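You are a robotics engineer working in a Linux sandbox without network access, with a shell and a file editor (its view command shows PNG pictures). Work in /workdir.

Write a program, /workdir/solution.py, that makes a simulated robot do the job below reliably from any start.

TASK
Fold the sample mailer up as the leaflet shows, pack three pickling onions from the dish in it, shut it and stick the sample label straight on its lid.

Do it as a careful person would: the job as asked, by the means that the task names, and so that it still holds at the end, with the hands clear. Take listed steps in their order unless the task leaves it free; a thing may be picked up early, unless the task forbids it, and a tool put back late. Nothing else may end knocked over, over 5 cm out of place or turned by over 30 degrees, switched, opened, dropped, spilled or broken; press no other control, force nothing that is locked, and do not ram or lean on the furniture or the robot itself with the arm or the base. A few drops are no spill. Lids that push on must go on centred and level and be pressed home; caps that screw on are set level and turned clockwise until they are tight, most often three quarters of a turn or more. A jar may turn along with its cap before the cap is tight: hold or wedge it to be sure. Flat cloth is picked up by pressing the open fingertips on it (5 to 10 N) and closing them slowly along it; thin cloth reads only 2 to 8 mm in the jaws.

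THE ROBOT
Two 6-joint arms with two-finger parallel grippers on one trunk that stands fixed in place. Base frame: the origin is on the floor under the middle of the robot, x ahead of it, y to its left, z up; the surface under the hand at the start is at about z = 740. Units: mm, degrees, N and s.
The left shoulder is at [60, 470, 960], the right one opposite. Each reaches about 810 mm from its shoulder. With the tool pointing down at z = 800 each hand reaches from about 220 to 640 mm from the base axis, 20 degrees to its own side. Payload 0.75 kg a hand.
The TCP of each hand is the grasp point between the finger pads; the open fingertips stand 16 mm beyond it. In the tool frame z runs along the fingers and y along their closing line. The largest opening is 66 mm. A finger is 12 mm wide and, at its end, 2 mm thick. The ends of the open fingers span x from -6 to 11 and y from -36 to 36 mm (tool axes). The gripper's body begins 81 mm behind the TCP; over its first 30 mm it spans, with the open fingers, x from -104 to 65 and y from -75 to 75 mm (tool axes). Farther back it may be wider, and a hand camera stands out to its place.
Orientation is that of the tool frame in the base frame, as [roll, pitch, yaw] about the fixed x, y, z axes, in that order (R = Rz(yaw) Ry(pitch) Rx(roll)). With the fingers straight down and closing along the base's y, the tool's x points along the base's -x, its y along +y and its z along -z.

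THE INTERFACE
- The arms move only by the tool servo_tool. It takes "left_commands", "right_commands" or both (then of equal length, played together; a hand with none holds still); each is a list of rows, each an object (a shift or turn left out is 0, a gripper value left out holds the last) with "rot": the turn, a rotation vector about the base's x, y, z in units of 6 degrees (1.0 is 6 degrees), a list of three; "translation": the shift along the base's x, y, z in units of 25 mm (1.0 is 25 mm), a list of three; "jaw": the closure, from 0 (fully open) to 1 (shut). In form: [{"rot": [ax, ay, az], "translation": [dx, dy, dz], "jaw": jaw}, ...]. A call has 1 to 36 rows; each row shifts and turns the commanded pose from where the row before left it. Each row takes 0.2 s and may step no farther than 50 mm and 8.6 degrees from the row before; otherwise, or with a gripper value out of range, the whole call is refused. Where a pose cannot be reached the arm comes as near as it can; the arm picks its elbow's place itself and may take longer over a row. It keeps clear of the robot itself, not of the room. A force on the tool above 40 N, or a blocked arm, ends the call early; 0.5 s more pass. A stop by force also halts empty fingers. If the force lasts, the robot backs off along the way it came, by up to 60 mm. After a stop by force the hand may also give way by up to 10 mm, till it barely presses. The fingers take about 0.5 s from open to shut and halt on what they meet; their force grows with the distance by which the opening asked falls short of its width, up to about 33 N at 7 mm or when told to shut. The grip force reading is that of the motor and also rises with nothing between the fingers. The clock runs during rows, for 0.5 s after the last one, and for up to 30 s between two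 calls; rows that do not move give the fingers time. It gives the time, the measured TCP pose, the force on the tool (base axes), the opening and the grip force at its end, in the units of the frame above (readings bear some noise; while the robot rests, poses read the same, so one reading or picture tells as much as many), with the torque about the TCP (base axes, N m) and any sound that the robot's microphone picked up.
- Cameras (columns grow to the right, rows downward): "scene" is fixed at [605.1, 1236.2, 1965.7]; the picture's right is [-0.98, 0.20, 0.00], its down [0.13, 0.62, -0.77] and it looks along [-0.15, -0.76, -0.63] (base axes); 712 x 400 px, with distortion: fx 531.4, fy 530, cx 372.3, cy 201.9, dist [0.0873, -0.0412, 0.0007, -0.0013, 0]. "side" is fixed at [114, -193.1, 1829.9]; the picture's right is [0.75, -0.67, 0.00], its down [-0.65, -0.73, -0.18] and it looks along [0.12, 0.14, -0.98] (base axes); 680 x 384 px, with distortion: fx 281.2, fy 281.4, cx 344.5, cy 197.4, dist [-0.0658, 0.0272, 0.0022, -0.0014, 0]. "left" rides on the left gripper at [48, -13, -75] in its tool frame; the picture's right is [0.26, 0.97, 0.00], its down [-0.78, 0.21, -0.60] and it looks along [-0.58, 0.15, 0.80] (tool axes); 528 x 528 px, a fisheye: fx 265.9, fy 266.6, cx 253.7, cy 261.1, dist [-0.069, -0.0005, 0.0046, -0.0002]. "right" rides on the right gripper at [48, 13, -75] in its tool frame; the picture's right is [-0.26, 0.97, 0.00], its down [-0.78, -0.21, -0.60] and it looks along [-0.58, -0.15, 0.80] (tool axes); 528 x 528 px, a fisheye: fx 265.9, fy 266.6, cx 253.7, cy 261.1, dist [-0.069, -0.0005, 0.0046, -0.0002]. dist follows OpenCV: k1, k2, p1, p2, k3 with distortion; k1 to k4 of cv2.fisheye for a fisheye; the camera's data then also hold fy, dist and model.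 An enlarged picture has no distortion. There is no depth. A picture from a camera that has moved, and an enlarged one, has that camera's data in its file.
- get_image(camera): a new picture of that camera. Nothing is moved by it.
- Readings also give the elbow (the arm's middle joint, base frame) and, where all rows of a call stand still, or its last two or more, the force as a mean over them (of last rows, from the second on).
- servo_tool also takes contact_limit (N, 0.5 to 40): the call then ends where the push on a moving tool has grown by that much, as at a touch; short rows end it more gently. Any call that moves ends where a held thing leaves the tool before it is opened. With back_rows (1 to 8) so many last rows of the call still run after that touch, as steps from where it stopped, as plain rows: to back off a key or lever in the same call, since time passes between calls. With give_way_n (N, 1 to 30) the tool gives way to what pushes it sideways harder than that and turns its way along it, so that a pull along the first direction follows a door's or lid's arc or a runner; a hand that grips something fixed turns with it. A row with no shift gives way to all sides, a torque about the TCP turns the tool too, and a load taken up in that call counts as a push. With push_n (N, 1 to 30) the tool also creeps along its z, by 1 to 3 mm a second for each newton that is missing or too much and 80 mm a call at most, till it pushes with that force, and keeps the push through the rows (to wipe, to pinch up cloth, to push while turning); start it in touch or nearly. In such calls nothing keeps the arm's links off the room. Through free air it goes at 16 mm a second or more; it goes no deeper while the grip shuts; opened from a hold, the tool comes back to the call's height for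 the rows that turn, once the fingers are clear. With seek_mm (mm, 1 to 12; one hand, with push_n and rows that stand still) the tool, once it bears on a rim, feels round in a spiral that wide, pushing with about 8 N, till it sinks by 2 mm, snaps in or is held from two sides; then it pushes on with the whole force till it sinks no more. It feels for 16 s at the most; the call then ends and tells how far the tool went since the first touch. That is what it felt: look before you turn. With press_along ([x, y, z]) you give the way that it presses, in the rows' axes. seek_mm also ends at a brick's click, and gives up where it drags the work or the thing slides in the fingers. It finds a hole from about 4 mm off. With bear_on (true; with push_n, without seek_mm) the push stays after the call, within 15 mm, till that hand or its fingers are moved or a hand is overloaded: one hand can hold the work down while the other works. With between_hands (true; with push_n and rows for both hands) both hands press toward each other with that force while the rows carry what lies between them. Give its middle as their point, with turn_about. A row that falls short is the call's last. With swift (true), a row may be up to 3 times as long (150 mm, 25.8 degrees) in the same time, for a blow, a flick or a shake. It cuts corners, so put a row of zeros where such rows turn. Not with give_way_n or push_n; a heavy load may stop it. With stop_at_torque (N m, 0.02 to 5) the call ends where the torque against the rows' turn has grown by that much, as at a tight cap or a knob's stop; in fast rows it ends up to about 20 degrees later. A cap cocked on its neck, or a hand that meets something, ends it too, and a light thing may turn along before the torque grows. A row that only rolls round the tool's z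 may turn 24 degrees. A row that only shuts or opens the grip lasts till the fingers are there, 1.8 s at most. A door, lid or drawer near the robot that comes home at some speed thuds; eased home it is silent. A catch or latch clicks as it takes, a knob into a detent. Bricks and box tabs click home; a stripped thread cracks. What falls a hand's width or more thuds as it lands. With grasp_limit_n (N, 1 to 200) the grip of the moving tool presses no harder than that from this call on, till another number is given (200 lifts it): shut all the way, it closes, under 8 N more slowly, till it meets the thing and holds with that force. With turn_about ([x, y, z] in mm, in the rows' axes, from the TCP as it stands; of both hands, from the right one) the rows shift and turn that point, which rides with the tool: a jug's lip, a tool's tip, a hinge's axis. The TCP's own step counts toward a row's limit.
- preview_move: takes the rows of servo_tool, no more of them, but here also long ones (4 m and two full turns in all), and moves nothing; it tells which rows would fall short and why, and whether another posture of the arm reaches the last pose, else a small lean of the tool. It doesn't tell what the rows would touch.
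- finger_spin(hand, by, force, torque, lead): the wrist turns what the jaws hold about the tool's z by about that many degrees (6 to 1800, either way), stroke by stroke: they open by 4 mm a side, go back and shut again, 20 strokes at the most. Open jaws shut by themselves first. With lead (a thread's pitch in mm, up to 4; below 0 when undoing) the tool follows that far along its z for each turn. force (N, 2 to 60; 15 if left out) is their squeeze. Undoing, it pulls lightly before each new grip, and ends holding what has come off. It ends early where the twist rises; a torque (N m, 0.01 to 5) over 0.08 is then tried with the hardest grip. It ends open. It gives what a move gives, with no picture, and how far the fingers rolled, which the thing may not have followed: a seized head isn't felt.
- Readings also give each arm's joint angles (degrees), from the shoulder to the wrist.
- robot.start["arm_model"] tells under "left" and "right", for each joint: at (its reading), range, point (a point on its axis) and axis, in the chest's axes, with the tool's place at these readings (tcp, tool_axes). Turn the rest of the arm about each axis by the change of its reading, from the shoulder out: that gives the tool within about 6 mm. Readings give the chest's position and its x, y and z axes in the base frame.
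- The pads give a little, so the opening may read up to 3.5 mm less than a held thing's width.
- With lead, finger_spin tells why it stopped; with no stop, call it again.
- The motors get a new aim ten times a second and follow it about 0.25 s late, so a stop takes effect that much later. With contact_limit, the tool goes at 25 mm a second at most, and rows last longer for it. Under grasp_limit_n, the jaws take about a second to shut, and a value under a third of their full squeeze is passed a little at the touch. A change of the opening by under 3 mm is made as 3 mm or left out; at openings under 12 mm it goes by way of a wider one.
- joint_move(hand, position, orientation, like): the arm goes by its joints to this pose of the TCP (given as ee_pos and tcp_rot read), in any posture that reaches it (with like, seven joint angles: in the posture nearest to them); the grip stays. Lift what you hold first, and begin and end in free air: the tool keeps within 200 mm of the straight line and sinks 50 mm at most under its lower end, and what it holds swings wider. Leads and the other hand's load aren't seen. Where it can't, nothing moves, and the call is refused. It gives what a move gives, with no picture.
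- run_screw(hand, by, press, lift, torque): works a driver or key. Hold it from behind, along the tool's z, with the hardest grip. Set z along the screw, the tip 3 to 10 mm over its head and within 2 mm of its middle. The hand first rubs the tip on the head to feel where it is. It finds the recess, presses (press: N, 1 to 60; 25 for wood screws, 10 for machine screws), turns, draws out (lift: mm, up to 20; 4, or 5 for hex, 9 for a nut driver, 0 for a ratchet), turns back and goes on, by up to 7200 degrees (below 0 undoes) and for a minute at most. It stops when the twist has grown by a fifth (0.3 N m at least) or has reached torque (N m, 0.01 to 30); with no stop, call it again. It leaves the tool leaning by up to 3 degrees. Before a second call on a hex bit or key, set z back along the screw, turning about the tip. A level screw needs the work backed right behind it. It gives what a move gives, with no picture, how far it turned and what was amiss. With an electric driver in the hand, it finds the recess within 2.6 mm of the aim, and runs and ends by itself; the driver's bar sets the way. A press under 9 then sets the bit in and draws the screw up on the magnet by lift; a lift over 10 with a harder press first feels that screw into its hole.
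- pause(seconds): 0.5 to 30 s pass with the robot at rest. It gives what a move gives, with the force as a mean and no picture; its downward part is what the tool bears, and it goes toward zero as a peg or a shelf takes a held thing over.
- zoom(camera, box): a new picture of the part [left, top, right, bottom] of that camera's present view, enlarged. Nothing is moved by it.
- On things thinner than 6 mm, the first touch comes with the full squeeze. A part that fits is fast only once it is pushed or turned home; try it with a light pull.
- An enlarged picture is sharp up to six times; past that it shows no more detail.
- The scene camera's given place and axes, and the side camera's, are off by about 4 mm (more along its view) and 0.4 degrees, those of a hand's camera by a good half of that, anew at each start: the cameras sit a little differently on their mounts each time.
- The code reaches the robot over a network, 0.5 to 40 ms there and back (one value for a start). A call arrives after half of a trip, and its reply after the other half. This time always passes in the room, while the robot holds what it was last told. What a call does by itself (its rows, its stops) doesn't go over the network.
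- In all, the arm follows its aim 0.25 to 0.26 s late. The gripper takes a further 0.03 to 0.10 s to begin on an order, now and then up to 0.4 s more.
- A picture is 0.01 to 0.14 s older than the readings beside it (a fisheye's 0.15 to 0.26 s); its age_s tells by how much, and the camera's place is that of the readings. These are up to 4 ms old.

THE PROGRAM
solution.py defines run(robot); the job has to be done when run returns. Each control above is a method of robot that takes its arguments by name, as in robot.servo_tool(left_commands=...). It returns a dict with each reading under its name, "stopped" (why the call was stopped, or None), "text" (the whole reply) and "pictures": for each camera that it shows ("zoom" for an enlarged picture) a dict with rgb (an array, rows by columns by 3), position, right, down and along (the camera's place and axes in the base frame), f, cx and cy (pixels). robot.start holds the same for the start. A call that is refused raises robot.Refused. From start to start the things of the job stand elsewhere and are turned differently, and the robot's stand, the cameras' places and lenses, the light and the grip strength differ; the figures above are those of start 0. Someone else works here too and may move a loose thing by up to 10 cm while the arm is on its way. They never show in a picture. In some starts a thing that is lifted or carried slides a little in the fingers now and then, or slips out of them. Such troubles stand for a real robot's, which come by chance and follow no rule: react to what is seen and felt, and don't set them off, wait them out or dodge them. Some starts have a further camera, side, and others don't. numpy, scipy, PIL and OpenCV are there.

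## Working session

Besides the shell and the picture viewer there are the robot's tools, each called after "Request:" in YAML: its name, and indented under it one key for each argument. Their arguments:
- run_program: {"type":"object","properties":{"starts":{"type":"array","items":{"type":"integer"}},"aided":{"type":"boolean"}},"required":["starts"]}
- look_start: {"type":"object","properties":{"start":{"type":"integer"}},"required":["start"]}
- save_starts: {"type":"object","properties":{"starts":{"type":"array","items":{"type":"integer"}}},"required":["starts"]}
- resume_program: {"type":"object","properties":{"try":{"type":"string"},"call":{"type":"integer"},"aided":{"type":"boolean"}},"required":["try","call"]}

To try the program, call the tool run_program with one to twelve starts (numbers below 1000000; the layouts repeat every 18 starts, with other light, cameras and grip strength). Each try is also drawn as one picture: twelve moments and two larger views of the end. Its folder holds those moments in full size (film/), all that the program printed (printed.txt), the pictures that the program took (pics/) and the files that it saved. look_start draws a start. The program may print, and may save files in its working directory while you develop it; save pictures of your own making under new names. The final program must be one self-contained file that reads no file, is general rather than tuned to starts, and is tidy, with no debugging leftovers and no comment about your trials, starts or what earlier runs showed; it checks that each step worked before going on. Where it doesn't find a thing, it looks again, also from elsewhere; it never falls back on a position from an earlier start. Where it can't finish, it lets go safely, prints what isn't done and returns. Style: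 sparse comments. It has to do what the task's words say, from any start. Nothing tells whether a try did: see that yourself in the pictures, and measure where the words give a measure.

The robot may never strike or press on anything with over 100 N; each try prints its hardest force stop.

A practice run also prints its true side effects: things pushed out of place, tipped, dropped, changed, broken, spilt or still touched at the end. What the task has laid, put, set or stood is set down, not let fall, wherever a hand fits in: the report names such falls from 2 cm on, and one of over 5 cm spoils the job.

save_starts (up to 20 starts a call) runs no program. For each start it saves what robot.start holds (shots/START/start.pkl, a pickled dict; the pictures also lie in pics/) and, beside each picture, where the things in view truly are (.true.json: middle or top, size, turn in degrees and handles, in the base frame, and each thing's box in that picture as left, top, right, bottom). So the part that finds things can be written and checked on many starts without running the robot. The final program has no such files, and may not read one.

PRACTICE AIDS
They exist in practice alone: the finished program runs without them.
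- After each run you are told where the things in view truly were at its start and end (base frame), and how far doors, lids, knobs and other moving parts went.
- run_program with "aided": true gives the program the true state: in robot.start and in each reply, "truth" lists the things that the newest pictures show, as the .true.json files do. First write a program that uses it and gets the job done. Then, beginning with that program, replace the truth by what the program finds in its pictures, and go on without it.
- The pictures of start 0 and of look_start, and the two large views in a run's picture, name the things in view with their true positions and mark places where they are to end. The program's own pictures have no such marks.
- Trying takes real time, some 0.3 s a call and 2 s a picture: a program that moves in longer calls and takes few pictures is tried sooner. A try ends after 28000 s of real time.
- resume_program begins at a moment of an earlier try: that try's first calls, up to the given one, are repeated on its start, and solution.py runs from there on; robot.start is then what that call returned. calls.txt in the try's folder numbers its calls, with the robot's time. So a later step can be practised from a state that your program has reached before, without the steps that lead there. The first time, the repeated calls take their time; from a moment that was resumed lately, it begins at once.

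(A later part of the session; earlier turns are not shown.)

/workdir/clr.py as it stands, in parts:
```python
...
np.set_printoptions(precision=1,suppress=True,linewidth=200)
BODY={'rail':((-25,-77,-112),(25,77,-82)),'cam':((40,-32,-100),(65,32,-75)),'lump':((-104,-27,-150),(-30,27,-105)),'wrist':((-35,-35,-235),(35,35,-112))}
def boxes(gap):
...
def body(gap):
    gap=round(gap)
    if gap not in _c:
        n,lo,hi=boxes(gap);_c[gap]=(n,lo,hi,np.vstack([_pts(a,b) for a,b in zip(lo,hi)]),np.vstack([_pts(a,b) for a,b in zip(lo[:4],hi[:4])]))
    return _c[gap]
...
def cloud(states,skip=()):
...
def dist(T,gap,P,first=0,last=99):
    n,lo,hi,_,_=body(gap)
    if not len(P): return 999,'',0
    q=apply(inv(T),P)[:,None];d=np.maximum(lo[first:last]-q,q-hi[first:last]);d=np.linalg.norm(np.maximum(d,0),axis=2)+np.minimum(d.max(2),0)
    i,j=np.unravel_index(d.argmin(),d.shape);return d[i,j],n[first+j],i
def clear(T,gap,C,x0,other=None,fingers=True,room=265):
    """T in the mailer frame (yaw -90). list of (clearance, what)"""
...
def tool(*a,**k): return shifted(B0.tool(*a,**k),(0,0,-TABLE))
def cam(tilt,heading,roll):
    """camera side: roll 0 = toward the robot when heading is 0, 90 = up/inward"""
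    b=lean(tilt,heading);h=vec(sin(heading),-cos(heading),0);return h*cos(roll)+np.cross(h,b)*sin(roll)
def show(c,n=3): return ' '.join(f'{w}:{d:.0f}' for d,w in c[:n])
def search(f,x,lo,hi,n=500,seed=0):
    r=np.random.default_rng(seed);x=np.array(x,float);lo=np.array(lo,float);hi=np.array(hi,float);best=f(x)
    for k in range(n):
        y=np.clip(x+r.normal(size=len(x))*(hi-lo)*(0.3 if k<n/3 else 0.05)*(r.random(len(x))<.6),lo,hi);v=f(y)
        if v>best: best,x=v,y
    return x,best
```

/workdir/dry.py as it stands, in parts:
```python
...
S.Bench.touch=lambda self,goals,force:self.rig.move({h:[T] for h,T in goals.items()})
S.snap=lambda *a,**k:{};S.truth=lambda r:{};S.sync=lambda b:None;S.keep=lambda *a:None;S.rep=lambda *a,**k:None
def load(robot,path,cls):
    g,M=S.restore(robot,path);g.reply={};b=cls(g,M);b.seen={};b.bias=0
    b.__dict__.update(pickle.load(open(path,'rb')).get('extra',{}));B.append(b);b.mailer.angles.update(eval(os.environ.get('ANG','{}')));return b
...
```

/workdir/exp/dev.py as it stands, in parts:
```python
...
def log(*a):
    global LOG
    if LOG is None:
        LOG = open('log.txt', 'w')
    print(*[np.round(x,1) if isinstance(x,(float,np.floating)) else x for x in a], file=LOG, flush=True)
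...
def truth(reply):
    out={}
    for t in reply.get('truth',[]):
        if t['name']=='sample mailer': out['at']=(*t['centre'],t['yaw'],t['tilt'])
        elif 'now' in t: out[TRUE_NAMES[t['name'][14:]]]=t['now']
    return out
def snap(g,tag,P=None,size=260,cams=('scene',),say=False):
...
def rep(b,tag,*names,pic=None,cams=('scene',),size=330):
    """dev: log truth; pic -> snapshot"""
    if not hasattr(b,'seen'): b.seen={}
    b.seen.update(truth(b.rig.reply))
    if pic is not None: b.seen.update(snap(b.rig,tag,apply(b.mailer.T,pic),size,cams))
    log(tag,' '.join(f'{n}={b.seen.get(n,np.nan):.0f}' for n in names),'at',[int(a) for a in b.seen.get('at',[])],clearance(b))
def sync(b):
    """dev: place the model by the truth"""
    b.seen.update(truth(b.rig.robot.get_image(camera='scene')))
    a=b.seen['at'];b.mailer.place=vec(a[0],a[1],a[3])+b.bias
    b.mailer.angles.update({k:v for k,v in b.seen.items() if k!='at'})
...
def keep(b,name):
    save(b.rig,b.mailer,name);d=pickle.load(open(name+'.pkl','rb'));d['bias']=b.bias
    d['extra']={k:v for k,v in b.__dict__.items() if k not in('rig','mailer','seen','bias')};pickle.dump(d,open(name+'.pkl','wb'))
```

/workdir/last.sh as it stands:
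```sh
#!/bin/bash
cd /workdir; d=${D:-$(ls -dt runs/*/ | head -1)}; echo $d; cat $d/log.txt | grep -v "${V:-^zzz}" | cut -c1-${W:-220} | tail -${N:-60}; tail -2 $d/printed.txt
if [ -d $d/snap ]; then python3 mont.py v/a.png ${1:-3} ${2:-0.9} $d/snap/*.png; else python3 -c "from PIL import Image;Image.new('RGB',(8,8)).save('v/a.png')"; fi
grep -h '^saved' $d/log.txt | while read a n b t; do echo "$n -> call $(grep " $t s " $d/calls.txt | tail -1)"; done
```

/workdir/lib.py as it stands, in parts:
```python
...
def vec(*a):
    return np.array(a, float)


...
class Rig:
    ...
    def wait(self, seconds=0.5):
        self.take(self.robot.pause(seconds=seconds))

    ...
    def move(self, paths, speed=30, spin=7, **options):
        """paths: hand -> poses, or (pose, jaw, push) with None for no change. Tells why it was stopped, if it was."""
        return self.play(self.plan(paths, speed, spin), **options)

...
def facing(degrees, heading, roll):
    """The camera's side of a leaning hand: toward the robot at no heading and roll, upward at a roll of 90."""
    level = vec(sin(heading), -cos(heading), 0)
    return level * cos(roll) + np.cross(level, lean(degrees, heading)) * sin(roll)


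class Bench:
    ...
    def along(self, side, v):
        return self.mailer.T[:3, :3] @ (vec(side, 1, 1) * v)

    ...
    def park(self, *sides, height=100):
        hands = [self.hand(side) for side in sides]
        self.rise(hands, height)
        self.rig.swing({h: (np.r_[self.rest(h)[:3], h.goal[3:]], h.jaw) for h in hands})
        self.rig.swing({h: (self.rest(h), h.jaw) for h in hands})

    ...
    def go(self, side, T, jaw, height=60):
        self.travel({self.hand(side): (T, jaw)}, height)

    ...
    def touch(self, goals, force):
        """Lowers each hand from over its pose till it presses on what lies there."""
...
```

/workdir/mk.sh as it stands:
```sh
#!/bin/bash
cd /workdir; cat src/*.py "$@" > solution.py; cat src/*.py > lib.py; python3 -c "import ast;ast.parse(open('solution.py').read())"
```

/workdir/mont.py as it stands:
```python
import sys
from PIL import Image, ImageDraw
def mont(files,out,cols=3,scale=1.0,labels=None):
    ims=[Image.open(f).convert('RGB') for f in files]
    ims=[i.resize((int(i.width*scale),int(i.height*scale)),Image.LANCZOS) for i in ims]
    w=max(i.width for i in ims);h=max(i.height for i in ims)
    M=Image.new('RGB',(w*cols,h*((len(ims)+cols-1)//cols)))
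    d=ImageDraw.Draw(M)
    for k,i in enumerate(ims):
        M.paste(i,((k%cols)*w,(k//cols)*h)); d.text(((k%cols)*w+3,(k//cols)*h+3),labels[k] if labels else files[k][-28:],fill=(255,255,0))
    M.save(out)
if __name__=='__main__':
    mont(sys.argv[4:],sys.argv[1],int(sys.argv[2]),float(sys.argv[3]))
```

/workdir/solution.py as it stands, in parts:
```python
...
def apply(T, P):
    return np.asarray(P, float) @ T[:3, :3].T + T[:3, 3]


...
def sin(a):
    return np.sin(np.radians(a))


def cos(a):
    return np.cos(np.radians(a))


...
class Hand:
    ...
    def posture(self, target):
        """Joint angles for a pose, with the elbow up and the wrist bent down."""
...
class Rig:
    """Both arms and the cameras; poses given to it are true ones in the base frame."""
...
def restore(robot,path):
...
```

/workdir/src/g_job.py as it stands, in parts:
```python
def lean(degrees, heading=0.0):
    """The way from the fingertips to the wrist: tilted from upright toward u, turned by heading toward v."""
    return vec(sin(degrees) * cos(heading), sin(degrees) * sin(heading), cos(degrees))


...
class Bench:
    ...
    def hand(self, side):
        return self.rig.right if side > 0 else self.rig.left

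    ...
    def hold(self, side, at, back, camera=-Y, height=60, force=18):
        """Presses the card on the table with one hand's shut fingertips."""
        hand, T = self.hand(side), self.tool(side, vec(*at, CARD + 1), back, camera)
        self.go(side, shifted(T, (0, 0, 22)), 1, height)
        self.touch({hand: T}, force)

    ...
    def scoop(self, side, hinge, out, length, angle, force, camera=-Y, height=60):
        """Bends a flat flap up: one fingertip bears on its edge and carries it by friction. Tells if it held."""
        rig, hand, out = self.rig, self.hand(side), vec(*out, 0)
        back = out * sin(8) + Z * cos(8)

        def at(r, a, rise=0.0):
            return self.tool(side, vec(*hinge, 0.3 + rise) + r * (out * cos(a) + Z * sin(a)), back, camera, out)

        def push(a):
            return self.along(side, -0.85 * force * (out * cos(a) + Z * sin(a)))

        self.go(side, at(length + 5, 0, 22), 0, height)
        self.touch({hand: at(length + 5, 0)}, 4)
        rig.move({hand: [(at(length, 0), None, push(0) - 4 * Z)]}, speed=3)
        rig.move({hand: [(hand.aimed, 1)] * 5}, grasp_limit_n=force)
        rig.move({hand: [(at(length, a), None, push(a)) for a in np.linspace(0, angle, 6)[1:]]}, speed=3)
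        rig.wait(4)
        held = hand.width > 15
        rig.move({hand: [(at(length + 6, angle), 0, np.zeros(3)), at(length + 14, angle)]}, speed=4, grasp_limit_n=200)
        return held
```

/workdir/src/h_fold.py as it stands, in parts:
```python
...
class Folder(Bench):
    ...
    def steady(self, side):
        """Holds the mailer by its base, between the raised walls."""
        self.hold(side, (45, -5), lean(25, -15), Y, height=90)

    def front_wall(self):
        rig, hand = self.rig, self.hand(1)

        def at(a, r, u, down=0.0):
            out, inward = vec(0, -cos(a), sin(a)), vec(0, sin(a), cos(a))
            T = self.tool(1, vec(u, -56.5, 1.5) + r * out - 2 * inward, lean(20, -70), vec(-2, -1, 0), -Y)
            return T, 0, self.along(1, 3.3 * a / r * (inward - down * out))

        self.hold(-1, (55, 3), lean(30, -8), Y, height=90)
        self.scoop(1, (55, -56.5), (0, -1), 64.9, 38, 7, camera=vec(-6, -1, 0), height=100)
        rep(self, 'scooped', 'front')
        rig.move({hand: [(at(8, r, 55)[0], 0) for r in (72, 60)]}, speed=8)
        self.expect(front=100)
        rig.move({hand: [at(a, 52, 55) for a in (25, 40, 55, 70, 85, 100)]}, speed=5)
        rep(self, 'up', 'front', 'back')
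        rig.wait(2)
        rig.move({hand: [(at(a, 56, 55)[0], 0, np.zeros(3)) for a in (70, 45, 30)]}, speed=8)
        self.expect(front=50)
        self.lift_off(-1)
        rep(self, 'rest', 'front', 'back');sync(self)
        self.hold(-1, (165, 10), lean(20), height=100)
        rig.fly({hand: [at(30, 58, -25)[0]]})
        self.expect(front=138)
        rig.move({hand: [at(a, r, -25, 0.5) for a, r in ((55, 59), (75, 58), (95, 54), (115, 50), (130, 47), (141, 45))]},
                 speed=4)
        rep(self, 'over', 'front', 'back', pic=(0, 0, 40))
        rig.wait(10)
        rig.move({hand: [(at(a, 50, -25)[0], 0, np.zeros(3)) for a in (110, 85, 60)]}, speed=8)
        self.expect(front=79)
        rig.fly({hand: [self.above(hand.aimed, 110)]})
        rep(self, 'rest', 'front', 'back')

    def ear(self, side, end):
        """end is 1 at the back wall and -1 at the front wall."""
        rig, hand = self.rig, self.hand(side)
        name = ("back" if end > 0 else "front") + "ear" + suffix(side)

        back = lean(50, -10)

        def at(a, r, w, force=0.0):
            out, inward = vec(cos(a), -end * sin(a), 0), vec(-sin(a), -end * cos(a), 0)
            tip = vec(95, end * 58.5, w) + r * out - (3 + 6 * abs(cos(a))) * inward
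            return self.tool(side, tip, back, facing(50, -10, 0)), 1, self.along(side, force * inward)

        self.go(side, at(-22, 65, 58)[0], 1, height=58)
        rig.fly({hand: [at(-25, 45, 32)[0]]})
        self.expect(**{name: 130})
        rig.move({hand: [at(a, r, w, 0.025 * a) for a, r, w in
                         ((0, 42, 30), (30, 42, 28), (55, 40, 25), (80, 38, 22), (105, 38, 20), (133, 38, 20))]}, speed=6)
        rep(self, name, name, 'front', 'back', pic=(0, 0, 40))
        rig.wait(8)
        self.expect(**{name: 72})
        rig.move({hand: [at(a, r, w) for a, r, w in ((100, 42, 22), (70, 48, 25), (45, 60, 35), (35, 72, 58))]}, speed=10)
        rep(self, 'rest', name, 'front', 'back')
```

View /workdir/v/a.png

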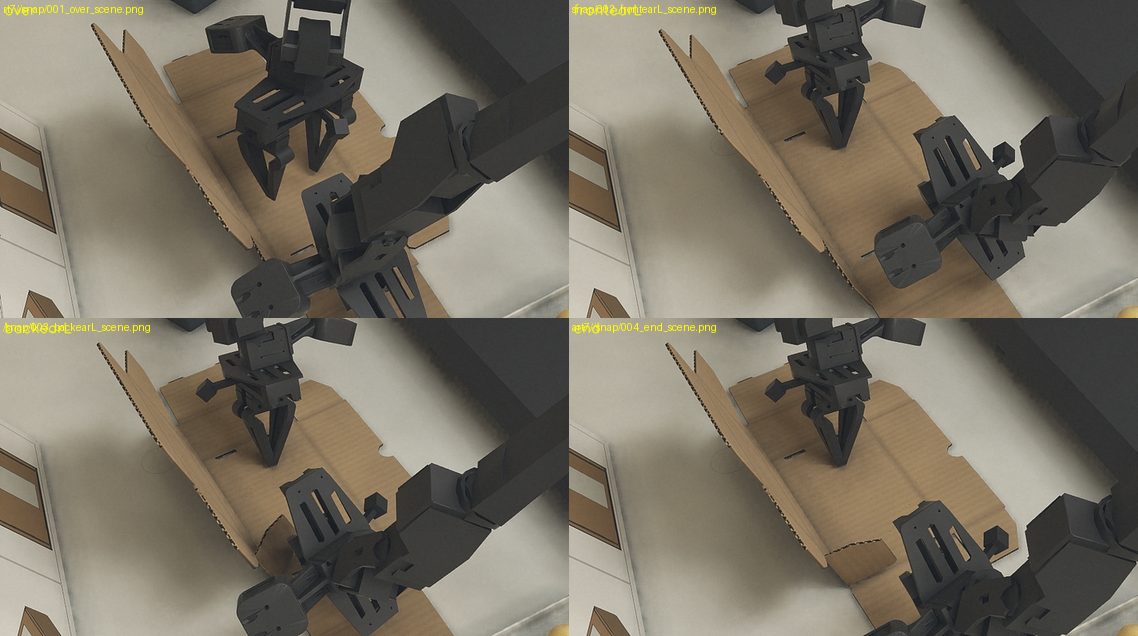

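```bash
cd /workdir && head -8 runs/036_start7/log.txt; python3 - <<'E'
s=open('src/g_job.py').read()
s=s.replace("        rig.move({hand: [(hand.aimed, 1)] * 5}, grasp_limit_n=force)\n","        where(self,hand,'edge',at(length,0))\n        rig.move({hand: [(hand.aimed, 1)] * 5}, grasp_limit_n=force)\n        where(self,hand,'seat',at(length,0))\n")
s=s.replace("        held = hand.width > 15\n","        held = hand.width > 15\n        where(self,hand,'top',at(length,angle))\n")
open('src/g_job.py','w').write(s)
s=open('exp/dev.py').read()
s+='''def where(b,h,tag,T=None,pic=None):
    T=h.aimed if T is None else T
    t=truth(b.rig.reply);at=t.pop('at',[])
    log('   ',tag,'err',b.mailer.T[:3,:3].T@(h.T-T)[:3,3],'w',h.width,'g',b.rig.reply.get(h.name+'_grasp_force'),[int(a) for a in at],' '.join(f'{k}={v:.0f}' for k,v in t.items() if abs(v)>1.5))
    if getattr(b,'pics',0): snap(b.rig,tag,h.T[:3,3],90,b.pics)
'''
open('exp/dev.py','w').write(s)
E
sed -i 's/S.rep=lambda/S.where=S.rep=lambda/' dry.py
cat > exp/e12.py <<'E'

def run(robot):
    b=load(robot,'/workdir/runs/036_start7/s5.pkl',Folder);g=b.rig;L,R=g.hands;log(b.seen['back'],b.bias,R.local)
    b.pics=('scene','right')
    b.hold(-1, (55, 3), lean(30, -8), Y, height=90)
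    b.scoop(1, (55, -56.5), (0, -1), 64.9, 38, 7, camera=vec(-6, -1, 0), height=100)
E
./mk.sh exp/dev.py exp/e12.py
```

```text
   touch right [ 5.4  0.5 -0.6 -1.4 -1.7] xy [ 3.1 -1.5] [-1.9 -6.4 15.8]
   touch left [8.5 0.8 0.4 0.  0.1] xy [ 1.8 -1.6] [-6.5 11.7 22.1]
drag back=nan at [409, -31, 742, -90, 0] 
saved s5 t 177.5
   touch left [9.4 0.6 0.8 0.3] xy [ 2.4 -1.5] [-6.2  6.5  8.1]
   touch right [7.5 1.9 0.8 0.8] xy [1.5 1.6] [-3.1 -4.3 10.7]
scooped front=1 at [412, -32, 741, -88, 0] 
up front=1 back=71 at [412, -32, 741, -88, 0] 
```

Request:
resume_program:
  try: "036_start7"
  call: 128
  aided: true

```text
start 7: the program crashed; ended at 179 s after 2 calls; force stops 0; side effects: none; picture: runs/037_start7/film.png
truly, at the start (base frame, mm): sample mailer middle [338.0, -23.0, 741.0], turned -60.0 degrees; pickling onion middle [272.0, 278.0, 764.0], turned -90.0 degrees; sample mailer inside top [341.0, -21.0, 743.0], turned -60.0 degrees; pickling onion middle [348.0, 272.0, 765.0], turned -90.0 degrees; pickling onion middle [424.0, 277.0, 763.0], turned -90.0 degrees; sample label middle [338.0, -425.0, 815.0], turned -69.0 degrees; sample mailer front wall middle [261.0, -67.0, 741.0], turned to 0.0 degrees (shut 90.0, open 0.0); sample mailer right outer wall middle [403.0, -136.0, 741.0], turned to -0.0 degrees (shut 90.0, open 0.0); sample mailer right front ear middle [322.0, -170.0, 741.0], turned to -0.0 degrees (shut 90.0, open 0.0); dish middle [348.0, 277.0, 749.0], turned -90.0 degrees; sample mailer right wall top middle [421.0, -167.0, 741.0], turned to 0.0 degrees (shut 90.0, open 0.0); sample mailer left back ear middle [353.0, 125.0, 741.0], turned to 0.0 degrees (shut 90.0, open 0.0); sample mailer left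 lid wing middle [435.0, 162.0, 741.0], turned to 0.0 degrees (shut 90.0, open 0.0); sample mailer back wall middle [415.0, 22.0, 741.0], turned to -0.0 degrees (shut 90.0, open 0.0); sample mailer right back ear middle [473.0, -83.0, 741.0], turned to 0.0 degrees (shut 90.0, open 0.0); sample mailer right inner wall middle [439.0, -198.0, 741.0], turned to 0.0 degrees (shut 90.0, open 0.0)
truly, at the end (base frame, mm): sample mailer middle [409.0, -31.0, 742.0], turned -90.0 degrees; pickling onion middle [272.0, 278.0, 764.0], turned -90.0 degrees; sample mailer inside top [413.0, -31.0, 743.0], turned -90.0 degrees; pickling onion middle [348.0, 272.0, 765.0], turned -90.0 degrees; pickling onion middle [424.0, 277.0, 763.0], turned -90.0 degrees; sample label middle [338.0, -425.0, 815.0], turned -69.0 degrees; sample mailer right inner wall middle [410.0, -234.0, 742.0], turned to -0.0 degrees (shut 90.0, open 0.0); sample mailer left inner wall middle [407.0, 171.0, 742.0], turned to -0.0 degrees (shut 90.0, open 0.0); dish middle [348.0, 277.0, 749.0], turned -90.0 degrees; label feeder middle [374.0, -411.0, 777.0], turned -69.0 degrees; sample mailer right wall top middle [410.0, -198.0, 742.0], turned to 0.9 degrees (shut 90.0, open 0.0); sample mailer left wall top middle [408.0, 135.0, 742.0], turned to 0.7 degrees (shut 90.0, open 0.0); sample mailer right lid wing middle [500.0, -142.0, 857.0], turned to 10.3 degrees (shut 90.0, open 0.0); sample mailer left lid wing middle [503.0, 80.0, 855.0], turned to -0.5 degrees (shut 90.0, open 0.0); sample mailer right outer wall middle [410.0, -162.0, 741.0], turned to -0.0 degrees (shut 90.0, open 0.0); sample mailer left outer wall middle [408.0, 100.0, 741.0], turned to -0.0 degrees (shut 90.0, open 0.0)
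truly, parts that move: sample mailer front wall turns from 90 (shut) to 0 (open) degrees: 0 at the start, 0 to 0 on the way, 0 at the end; sample mailer right outer wall turns from 90 (shut) to 0 (open) degrees: -0 at the start, -0.1 to -0 on the way, -0 at the end; sample mailer right front ear turns from 90 (shut) to 0 (open) degrees: -0 at the start, -0 to 0.3 on the way, 0.3 at the end; sample mailer right wall top turns from 90 (shut) to 0 (open) degrees: 0 at the start, 0 to 0.9 on the way, 0.9 at the end; sample mailer left back ear turns from 90 (shut) to 0 (open) degrees: 0 at the start, -1.2 to 0 on the way, -1.2 at the end; sample mailer left lid wing turns from 90 (shut) to 0 (open) degrees: 0 at the start, -0.5 to 0 on the way, -0.5 at the end; sample mailer back wall turns from 90 (shut) to 0 (open) degrees: -0 at the start, -0 to 77.4 on the way, 77.4 at the end; sample mailer right back ear turns from 90 (shut) to 0 (open) degrees: 0 at the start, -1.2 to 0 on the way, -1.2 at the end
Traceback (most recent call last):
  File "solution.py", line 1033, in run
    b=load(robot,'/workdir/runs/036_start7/s5.pkl',Folder);g=b.rig;L,R=g.hands;log(b.seen['back'],b.bias,R.local)
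                                                                                   ~~~~~~^^^^^^^^
KeyError: 'back'
```

```bash
cd /workdir && ./last.sh 2 0.7
```

```text
runs/037_start7/
                                                                                   ~~~~~~^^^^^^^^
KeyError: 'back'cat: runs/037_start7//log.txt: No such file or directory
grep: runs/037_start7//log.txt: No such file or directory
```

View /workdir/v/a.png

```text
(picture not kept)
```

```bash
cd /workdir && sed -i "s/log(b.seen\['back'\],b.bias,R.local)/log(b.bias,R.local)/" exp/e12.py && ./mk.sh exp/dev.py exp/e12.py
```

```text
(no output)
```

Request:
resume_program:
  try: "036_start7"
  call: 128
  aided: true

```text
start 7: the program ran to its end; ended at 227 s after 34 calls; force stops 0; side effects: ship box is still touched; picture: runs/038_start7/film.png
truly, at the start (base frame, mm): sample mailer middle [338.0, -23.0, 741.0], turned -60.0 degrees; pickling onion middle [272.0, 278.0, 764.0], turned -90.0 degrees; sample mailer inside top [341.0, -21.0, 743.0], turned -60.0 degrees; pickling onion middle [348.0, 272.0, 765.0], turned -90.0 degrees; pickling onion middle [424.0, 277.0, 763.0], turned -90.0 degrees; sample label middle [338.0, -425.0, 815.0], turned -69.0 degrees; sample mailer front wall middle [261.0, -67.0, 741.0], turned to 0.0 degrees (shut 90.0, open 0.0); sample mailer right outer wall middle [403.0, -136.0, 741.0], turned to -0.0 degrees (shut 90.0, open 0.0); sample mailer right front ear middle [322.0, -170.0, 741.0], turned to -0.0 degrees (shut 90.0, open 0.0); dish middle [348.0, 277.0, 749.0], turned -90.0 degrees; sample mailer right wall top middle [421.0, -167.0, 741.0], turned to 0.0 degrees (shut 90.0, open 0.0); sample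 mailer left back ear middle [353.0, 125.0, 741.0], turned to 0.0 degrees (shut 90.0, open 0.0); sample mailer left lid wing middle [435.0, 162.0, 741.0], turned to 0.0 degrees (shut 90.0, open 0.0); sample mailer back wall middle [415.0, 22.0, 741.0], turned to -0.0 degrees (shut 90.0, open 0.0); sample mailer right back ear middle [473.0, -83.0, 741.0], turned to 0.0 degrees (shut 90.0, open 0.0); sample mailer right inner wall middle [439.0, -198.0, 741.0], turned to 0.0 degrees (shut 90.0, open 0.0)
truly, at the end (base frame, mm): sample mailer middle [425.0, -27.0, 741.0], turned -81.0 degrees; pickling onion middle [272.0, 278.0, 764.0], turned -90.0 degrees; sample mailer inside top [429.0, -27.0, 743.0], turned -81.0 degrees; pickling onion middle [348.0, 272.0, 765.0], turned -90.0 degrees; pickling onion middle [424.0, 277.0, 763.0], turned -90.0 degrees; sample label middle [338.0, -425.0, 815.0], turned -69.0 degrees; sample mailer left outer wall middle [405.0, 102.0, 742.0], turned to 0.3 degrees (shut 90.0, open 0.0); sample mailer front wall middle [338.0, -41.0, 742.0], turned to 0.2 degrees (shut 90.0, open 0.0); sample mailer left back ear middle [473.0, 102.0, 771.0], turned to -1.1 degrees (shut 90.0, open 0.0); sample mailer back wall middle [491.0, -17.0, 772.0], turned to 71.1 degrees (shut 90.0, open 0.0); sample mailer left wall top middle [399.0, 138.0, 742.0], turned to 0.6 degrees (shut 90.0, open 0.0); sample mailer left front ear middle [320.0, 78.0, 742.0], turned to 0.1 degrees (shut 90.0, open 0.0); sample mailer right front ear middle [357.0, -159.0, 742.0], turned to 0.3 degrees (shut 90.0, open 0.0); sample mailer left inner wall middle [394.0, 172.0, 742.0], turned to -0.0 degrees (shut 90.0, open 0.0); sample mailer left lid wing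 middle [502.0, 97.0, 855.0], turned to -0.5 degrees (shut 90.0, open 0.0); sample mailer lid middle [519.0, -12.0, 855.0], turned to 0.0 degrees (shut 90.0, open 0.0)
truly, parts that move: sample mailer front wall turns from 90 (shut) to 0 (open) degrees: 0 at the start, 0 to 0.2 on the way, 0.2 at the end; sample mailer right outer wall turns from 90 (shut) to 0 (open) degrees: -0 at the start, -0 to 0.3 on the way, 0.3 at the end; sample mailer right front ear turns from 90 (shut) to 0 (open) degrees: -0 at the start, -0 to 0.3 on the way, 0.3 at the end; sample mailer right wall top turns from 90 (shut) to 0 (open) degrees: 0 at the start, 0 to 0.9 on the way, 0.9 at the end; sample mailer left back ear turns from 90 (shut) to 0 (open) degrees: 0 at the start, -1.2 to 0 on the way, -1.1 at the end; sample mailer left lid wing turns from 90 (shut) to 0 (open) degrees: 0 at the start, -0.5 to 0 on the way, -0.5 at the end; sample mailer back wall turns from 90 (shut) to 0 (open) degrees: -0 at the start, -0 to 71.4 on the way, 71.1 at the end; sample mailer right back ear turns from 90 (shut) to 0 (open) degrees: 0 at the start, 0 to 0 on the way, 0 at the end
```

```bash
cd /workdir && ./last.sh 2 0.7
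```

```text
runs/038_start7/
[ 3.7 -0.5 -0.1] [ 0.   0.  -0.4  0.   0.   0. ]
   touch left [9.2 0.8 0.6 0.3] xy [ 3.  -2.3] [-4.7  5.   8.5]
   touch right [8.2 1.8 0.8 0.8] xy [2.1 1.8] [-2.9 -4.3 11.7]
    edge err [1.1 2.1 0.3] w 65.9 g 0.0 [411, -33, 741, -89, 0] back=71
    seat err [ 2.6 -0.4 -2.2] w 24.4 g 3.7 [422, -29, 741, -83, 0] back=71
    top err [ 7.5 10.9 -0.8] w 0.0 g 25.8 [425, -27, 741, -81, 0] back=71
```

View /workdir/v/a.png

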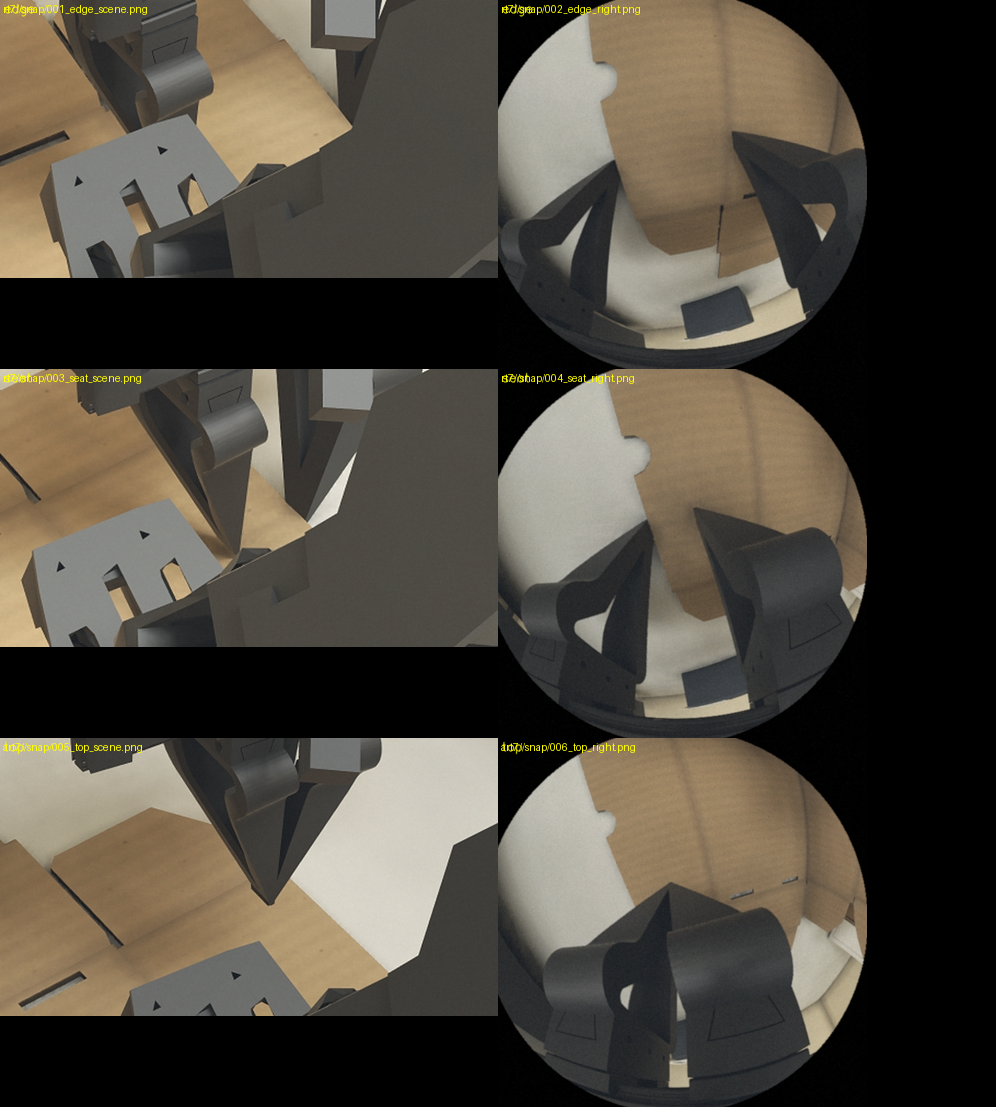

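```bash
cd /workdir && ls runs/038_start7/film; head -12 runs/038_start7/calls.txt | cut -c1-100; sed -n 129,140p runs/038_start7/calls.txt | cut -c1-100; python3 mont.py v/a.png 2 0.8 runs/038_start7/film/0[0-3]*
```

```text
00_177s.png
01_178s.png
02_178s.png
03_179s.png
04_189s.png
05_189s.png
06_199s.png
07_199s.png
08_210s.png
09_225s.png
10_225s.png
11_227s.png
1 2.6 s servo_tool
2 2.6 s get_image
3 2.6 s get_image
4 5.0 s servo_tool
5 5.0 s get_image
6 5.1 s get_image
7 8.5 s servo_tool
8 8.5 s get_image
9 8.5 s get_image
10 11.1 s servo_tool
11 11.1 s get_image
12 11.2 s get_image
129 178.5 s pause
130 178.6 s get_image
131 179.5 s servo_tool
132 185.1 s servo_tool
133 186.6 s servo_tool
134 187.7 s servo_tool
135 188.7 s servo_tool
136 190.0 s servo_tool
137 191.1 s servo_tool
138 191.9 s servo_tool
139 192.6 s servo_tool
140 194.1 s servo_tool
```

View /workdir/v/a.png

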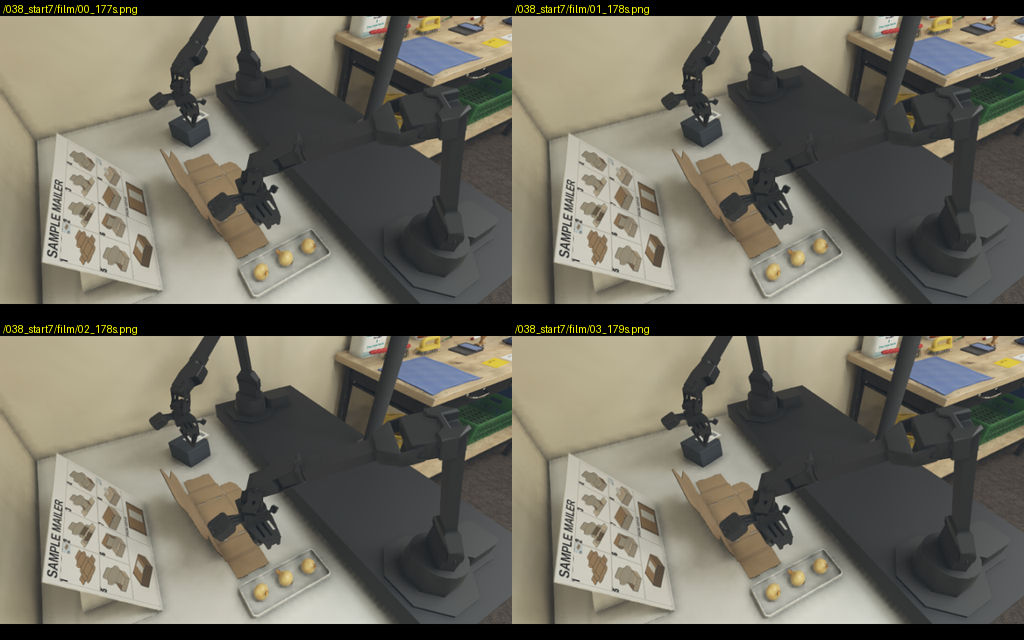

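```bash
cd /workdir
python3 - <<'E'
s=open('clr.py').read()
s=s.replace("'cam':((40,-32,-100),(65,32,-75))","'cam':((40,-25,-100),(65,25,-75))")
open('clr.py','w').write(s)
s=open('src/h_fold.py').read()
s=s.replace("self.hold(-1, (55, 3), lean(30, -8), Y, height=90)\n        self.scoop(1, (55, -56.5), (0, -1), 64.9, 38, 7,","self.hold(-1, (38, 0), lean(40, -10), vec(1, 4, 0), height=90, force=22)\n        self.scoop(1, (24, -56.5), (0, -1), 64.9, 35, 6.5,")
s=s.replace("(at(8, r, 55)[0], 0) for r in (72, 60)","(at(8, r, 35)[0], 0) for r in (72, 60)").replace("52, 55) for a in (25, 40, 55, 70, 85, 100)","54, 35) for a in (25, 40, 55, 70, 88)").replace("56, 55)","56, 35)").replace("front=100","front=88")
s=s.replace("lean(20, -70), vec(-2, -1, 0), -Y)","lean(25, -50), vec(-2, -1, 0), -Y)")
s=s.replace("rig.wait(2)\n","rig.wait(1)\n").replace("rig.wait(10)","rig.wait(2)").replace("rig.wait(8)","rig.wait(1)").replace("front=79","front=72").replace("name: 72","name: 68")
open('src/h_fold.py','w').write(s)
E
cat > exp/e12.py <<'E'

def run(robot):
    b=load(robot,'/workdir/runs/036_start7/s5.pkl',Folder);g=b.rig;L,R=g.hands
    b.front_wall();b.park(-1);sync(b);keep(b,'s6')
    b.steady(1)
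    b.ear(-1,-1);b.ear(-1,1);rep(b,'end',pic=(0,0,40));keep(b,'s7')
E
./mk.sh exp/dev.py exp/e12.py;  ANG="dict(back=72)" python3 dry.py
```

```text
  ! front_wall>hold>go>travel>swing 859 left q7 166
  ! front_wall>hold>go>travel>swing 859 left q7 166
FAIL OutOfReach("the left hand can't reach [409.  16. 778.] ([  45.   43.   91.   64.   24. -170.])")
   1034 b.front_wall();b.park(-1);sync(b);keep(b,'s6')
   859 self.hold(-1, (38, 0), lean(40, -10), vec(1, 4, 0), height=90, force=22)
   789 self.go(side, shifted(T, (0, 0, 22)), 1, height)
   636 raise OutOfReach(f"the {hand.name} hand can't reach {np.round(target[:3, 3])} ({np.round(q[hand])})")
```

```bash
cd /workdir && sed -i 's/(38, 0), lean(40, -10), vec(1, 4, 0)/(40, -5), lean(33, -20), facing(33, -20, 0)/' src/h_fold.py && ./mk.sh exp/dev.py exp/e12.py;  ANG="dict(back=72)" LIM=9 python3 dry.py
```

```text
  ! front_wall>scoop>go>travel 860 hands 4
  ! front_wall>scoop 860 hands 1
  ! front_wall>scoop 860 hands -4
  ! front_wall 864 l:rail-frontearL -5, l:fing-frontearL -2, r:fing-front -5, hands 5
  ! front_wall 874 r:fing-front 5
  ! front_wall 880 r:fing-front 7
  ! ear 896 l:fing-frontearL 3
  ! ear 903 l:fing-frontearL -6
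  ! ear 896 l:fing-backearL -2
  ! ear 903 l:fing-backearL -6
```

```bash
cd /workdir && cat > t.py <<'E'
from clr import *
import solution as S
S.Rig.wait=lambda *a:None
g,M=S.restore(None,'/workdir/runs/036_start7/s5.pkl');M.place=vec(400,-30,-90)
C=cloud([{'back':73,'lid':2,'front':a} for a in (50,70,88)])
def Sc(a,u,s): return tool(1,vec(u,-56.5-65*cos(a),65*sin(a)),vec(sin(s),-sin(8),1),vec(-6,-1,0),-Y)
def P(a,u=35,r=54): return tool(1,vec(u,-56.5-r*cos(a)-2*sin(a),1.5+r*sin(a)-2*cos(a)),lean(25,-50),vec(-2,-1,0),-Y)
for s in (0,12):
  PS=[Sc(0,24,s),Sc(35,24,s),P(25),P(88)]
  def c(x): 
    T=tool(-1,vec(x[0],x[1],4),lean(x[2],x[3]),cam(*x[2:]));A=apply(T,body(0)[3][::2])
    try: q=g.left.posture(M.T@T);k=min((160-abs(q[5]))/2,q[4]-10)
    except Exception: k=-20
    return sorted(clear(T,0,C,400)+[(min(dist(p,66,A)[0] for p in PS)-15,'hands'),(k,'q')])
  for r in (0,90,180):
    x,b=search(lambda x:min(c(x)[0][0],12)-0.15*x[0],(45,5,30,-5,r),(10,-15,5,-50,r-45),(70,40,55,30,r+45),250)
    print(s,x,show(c(x)))
E
time python3 t.py
```

```text
0 [60.6  3.7 27.9 -6.6 35.1] rail-frontearL:12 q:23 hands:24
0 [ 49.9 -15.   28.3  14.5  60.2] f5+-front:12 hands:12 q:35
0 [ 41.2   1.9  39.5  -5.9 142.5] hands:12 rail-backearL:13 q:14
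12 [ 50.6  -8.   29.5 -14.6  -6.1] f7+-frontearL:6 hands:9 q:15
12 [ 23.5 -10.8  34.1   5.  135. ] f6+-front:8 q:11 hands:12
12 [ 37.9   4.3  39.2  -8.  140. ] lump-frontearL:12 q:13 hands:28
real	0m14.952s
user	0m15.019s
sys	0m0.120s
```

```bash
cd /workdir && sed -i 's/(40, -5), lean(33, -20), facing(33, -20, 0)/(40, 2), lean(39, -7), facing(39, -7, 141)/' src/h_fold.py && ./mk.sh exp/dev.py exp/e12.py;  ANG="dict(back=72)" LIM=4 python3 dry.py
```

```text
  ! front_wall 864 r:fing-front -5
  ! ear 896 l:fing-frontearL 3
  ! ear 903 l:fing-frontearL -6
  ! ear 896 l:fing-backearL -2
  ! ear 903 l:fing-backearL -6
```

Request:
resume_program:
  try: "036_start7"
  call: 128
  aided: true

```text
start 7: the program ran to its end; ended at 329 s after 90 calls; force stops 0; side effects: ship box is still touched; picture: runs/039_start7/film.png
truly, at the start (base frame, mm): sample mailer middle [338.0, -23.0, 741.0], turned -60.0 degrees; pickling onion middle [272.0, 278.0, 764.0], turned -90.0 degrees; sample mailer inside top [341.0, -21.0, 743.0], turned -60.0 degrees; pickling onion middle [348.0, 272.0, 765.0], turned -90.0 degrees; pickling onion middle [424.0, 277.0, 763.0], turned -90.0 degrees; sample label middle [338.0, -425.0, 815.0], turned -69.0 degrees; sample mailer front wall middle [261.0, -67.0, 741.0], turned to 0.0 degrees (shut 90.0, open 0.0); sample mailer right outer wall middle [403.0, -136.0, 741.0], turned to -0.0 degrees (shut 90.0, open 0.0); sample mailer right front ear middle [322.0, -170.0, 741.0], turned to -0.0 degrees (shut 90.0, open 0.0); dish middle [348.0, 277.0, 749.0], turned -90.0 degrees; sample mailer right wall top middle [421.0, -167.0, 741.0], turned to 0.0 degrees (shut 90.0, open 0.0); sample mailer left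 back ear middle [353.0, 125.0, 741.0], turned to 0.0 degrees (shut 90.0, open 0.0); sample mailer left lid wing middle [435.0, 162.0, 741.0], turned to 0.0 degrees (shut 90.0, open 0.0); sample mailer back wall middle [415.0, 22.0, 741.0], turned to -0.0 degrees (shut 90.0, open 0.0); sample mailer right back ear middle [473.0, -83.0, 741.0], turned to 0.0 degrees (shut 90.0, open 0.0); sample mailer right inner wall middle [439.0, -198.0, 741.0], turned to 0.0 degrees (shut 90.0, open 0.0)
truly, at the end (base frame, mm): sample mailer middle [407.0, -27.0, 741.0], turned -89.0 degrees; pickling onion middle [272.0, 278.0, 764.0], turned -90.0 degrees; sample mailer inside top [411.0, -27.0, 743.0], turned -89.0 degrees; pickling onion middle [348.0, 272.0, 765.0], turned -90.0 degrees; pickling onion middle [424.0, 277.0, 763.0], turned -90.0 degrees; sample label middle [338.0, -425.0, 815.0], turned -69.0 degrees; sample mailer left wall top middle [403.0, 140.0, 742.0], turned to -0.1 degrees (shut 90.0, open 0.0); sample mailer left inner wall middle [403.0, 175.0, 742.0], turned to 0.1 degrees (shut 90.0, open 0.0); sample mailer left back ear middle [448.0, 79.0, 778.0], turned to 67.0 degrees (shut 90.0, open 0.0); sample mailer right outer wall middle [410.0, -158.0, 741.0], turned to 0.0 degrees (shut 90.0, open 0.0); sample mailer left outer wall middle [404.0, 104.0, 742.0], turned to 0.0 degrees (shut 90.0, open 0.0); sample mailer back wall middle [473.0, -26.0, 773.0], turned to 72.6 degrees (shut 90.0, open 0.0); sample mailer front wall middle [318.0, -29.0, 742.0], turned to 0.1 degrees (shut 90.0, open 0.0); sample mailer right back ear middle [476.0, -146.0, 771.0], turned to -1.0 degrees (shut 90.0, open 0.0); sample mailer left lid wing middle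 [497.0, 86.0, 856.0], turned to -0.4 degrees (shut 90.0, open 0.0); sample mailer right front ear middle [322.0, -149.0, 742.0], turned to 0.2 degrees (shut 90.0, open 0.0)
truly, parts that move: sample mailer front wall turns from 90 (shut) to 0 (open) degrees: 0 at the start, 0 to 0.2 on the way, 0.1 at the end; sample mailer right outer wall turns from 90 (shut) to 0 (open) degrees: -0 at the start, -0 to 0.2 on the way, 0 at the end; sample mailer right front ear turns from 90 (shut) to 0 (open) degrees: -0 at the start, -0 to 0.3 on the way, 0.2 at the end; sample mailer right wall top turns from 90 (shut) to 0 (open) degrees: 0 at the start, 0 to 0.9 on the way, 0.6 at the end; sample mailer left back ear turns from 90 (shut) to 0 (open) degrees: 0 at the start, -1.2 to 124.8 on the way, 67 at the end; sample mailer left lid wing turns from 90 (shut) to 0 (open) degrees: 0 at the start, -0.5 to 0 on the way, -0.4 at the end; sample mailer back wall turns from 90 (shut) to 0 (open) degrees: -0 at the start, -0 to 72.6 on the way, 72.6 at the end; sample mailer right back ear turns from 90 (shut) to 0 (open) degrees: 0 at the start, -1.2 to 0 on the way, -1 at the end
```

```bash
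cd /workdir && ./last.sh 2 0.7
```

```text
runs/039_start7/
   touch left [10.2  2.2  2.   2. ] xy [ 0.5 -3.7] [-5.5  6.1 11.1]
   touch right [5.7 2.8 0.9 0.9] xy [-0.8 -0.1] [-1.5 -0.4 11.3]
    edge err [-0.7 -2.9 -0. ] w 65.9 g 0.0 [410, -34, 741, -89, 0] back=71
    seat err [-0.2 -2.8 -0.8] w 58.1 g 4.5 [410, -33, 741, -89, 0] back=71
    top err [ 7.4 13.7 -0.6] w 0.0 g 22.1 [411, -33, 741, -89, 0] back=71
scooped front=0 at [411, -33, 741, -89, 0] hands 28
up front=0 back=71 at [411, -33, 741, -89, 0] 
rest front=0 back=71 at [408, -30, 741, -89, 0] 
   touch left [ 6.   2.2 -1.1 -1.8 -2.7 -2.9] xy [-0.1 -0.4] [-4.   3.9 11.5]
over front=0 back=71 at [408, -31, 742, -89, 0] 
rest front=0 back=71 at [408, -31, 742, -89, 0] 
saved s6 t 272.5
   touch right [ 8.1  1.4  0.3  0.  -0.1] xy [3.8 2.2] [-6.9 -7.4 10.5]
frontearL frontearL=0 front=0 back=71 at [407, -27, 741, -89, 0] 
rest frontearL=0 front=0 back=71 at [407, -27, 741, -89, 0] 
backearL backearL=124 front=0 back=73 at [407, -27, 741, -89, 0] 
rest backearL=67 front=0 back=73 at [407, -27, 741, -89, 0] 
end  at [407, -27, 741, -89, 0] 
saved s7 t 328.8
s6 -> call 185 272.5 s get_image
s7 -> call 218 328.8 s zoom
```

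View /workdir/v/a.png

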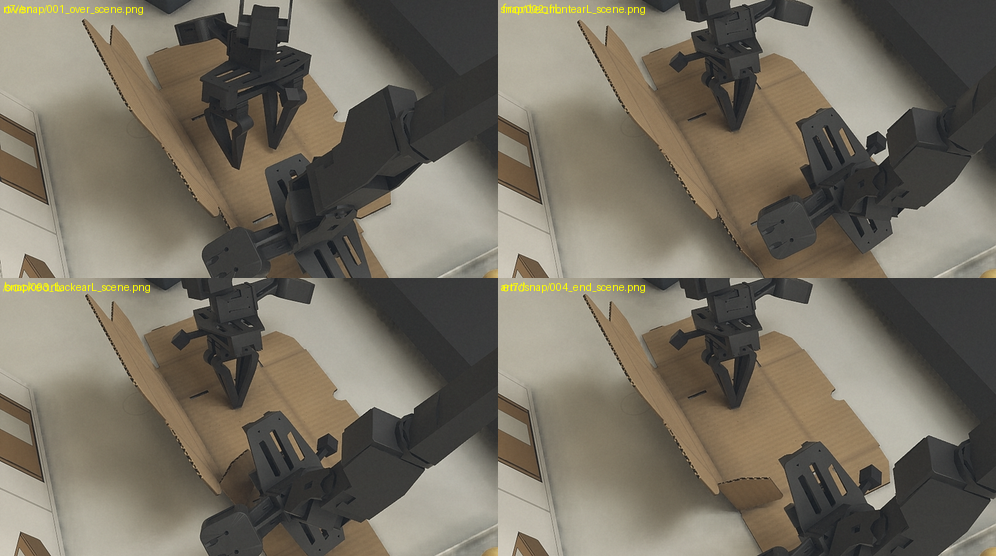

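```bash
cd /workdir && cat > exp/e12.py <<'E'

def run(robot):
    self=b=load(robot,'/workdir/runs/036_start7/s5.pkl',Folder);rig=g=b.rig;L,R=g.hands
    b.hold(-1, (40, 2), lean(39, -7), facing(39, -7, 141), height=90, force=22)
    keep(b,'s5h')
    side=1;hinge=(24,-56.5);out=vec(0,-1,0);length=64.9;hand=R
    for force,tilt,camera in ((6.5,8,vec(-6,-1,0)),(9,8,vec(-6,-1,0)),(7,15,vec(-6,-1,0))):
        log('F',force,'tilt',tilt);sync(b)
        back = out * sin(tilt) + Z * cos(tilt)
        def at(r, a, rise=0.0):
            return self.tool(side, vec(*hinge, 0.3 + rise) + r * (out * cos(a) + Z * sin(a)), back, camera, out)
        def push(a):
            return self.along(side, -0.85 * force * (out * cos(a) + Z * sin(a)))
        self.go(side, at(length + 5, 0, 22), 0, 100 if force==6.5 else 45)
        self.touch({hand: at(length + 5, 0)}, 4)
        rig.move({hand: [(at(length, 0), None, push(0) - 4 * Z)]}, speed=3)
        rig.move({hand: [(hand.aimed, 1)] * 5}, grasp_limit_n=force)
        where(self,hand,'seat',at(length,0))
        for a in (2,5,9,14,19,24,30,36):
            rig.move({hand: [(at(length, a), None, push(a))]}, speed=3)
            where(self,hand,f'a{a}',at(length,a))
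            if hand.width<15: break
        ok=hand.width>15
        rig.move({hand: [(at(length + 6, 36), 0, np.zeros(3)), at(length + 14, 36)]}, speed=4, grasp_limit_n=200)
        if ok: break
E
./mk.sh exp/dev.py exp/e12.py
```

```text
(no output)
```

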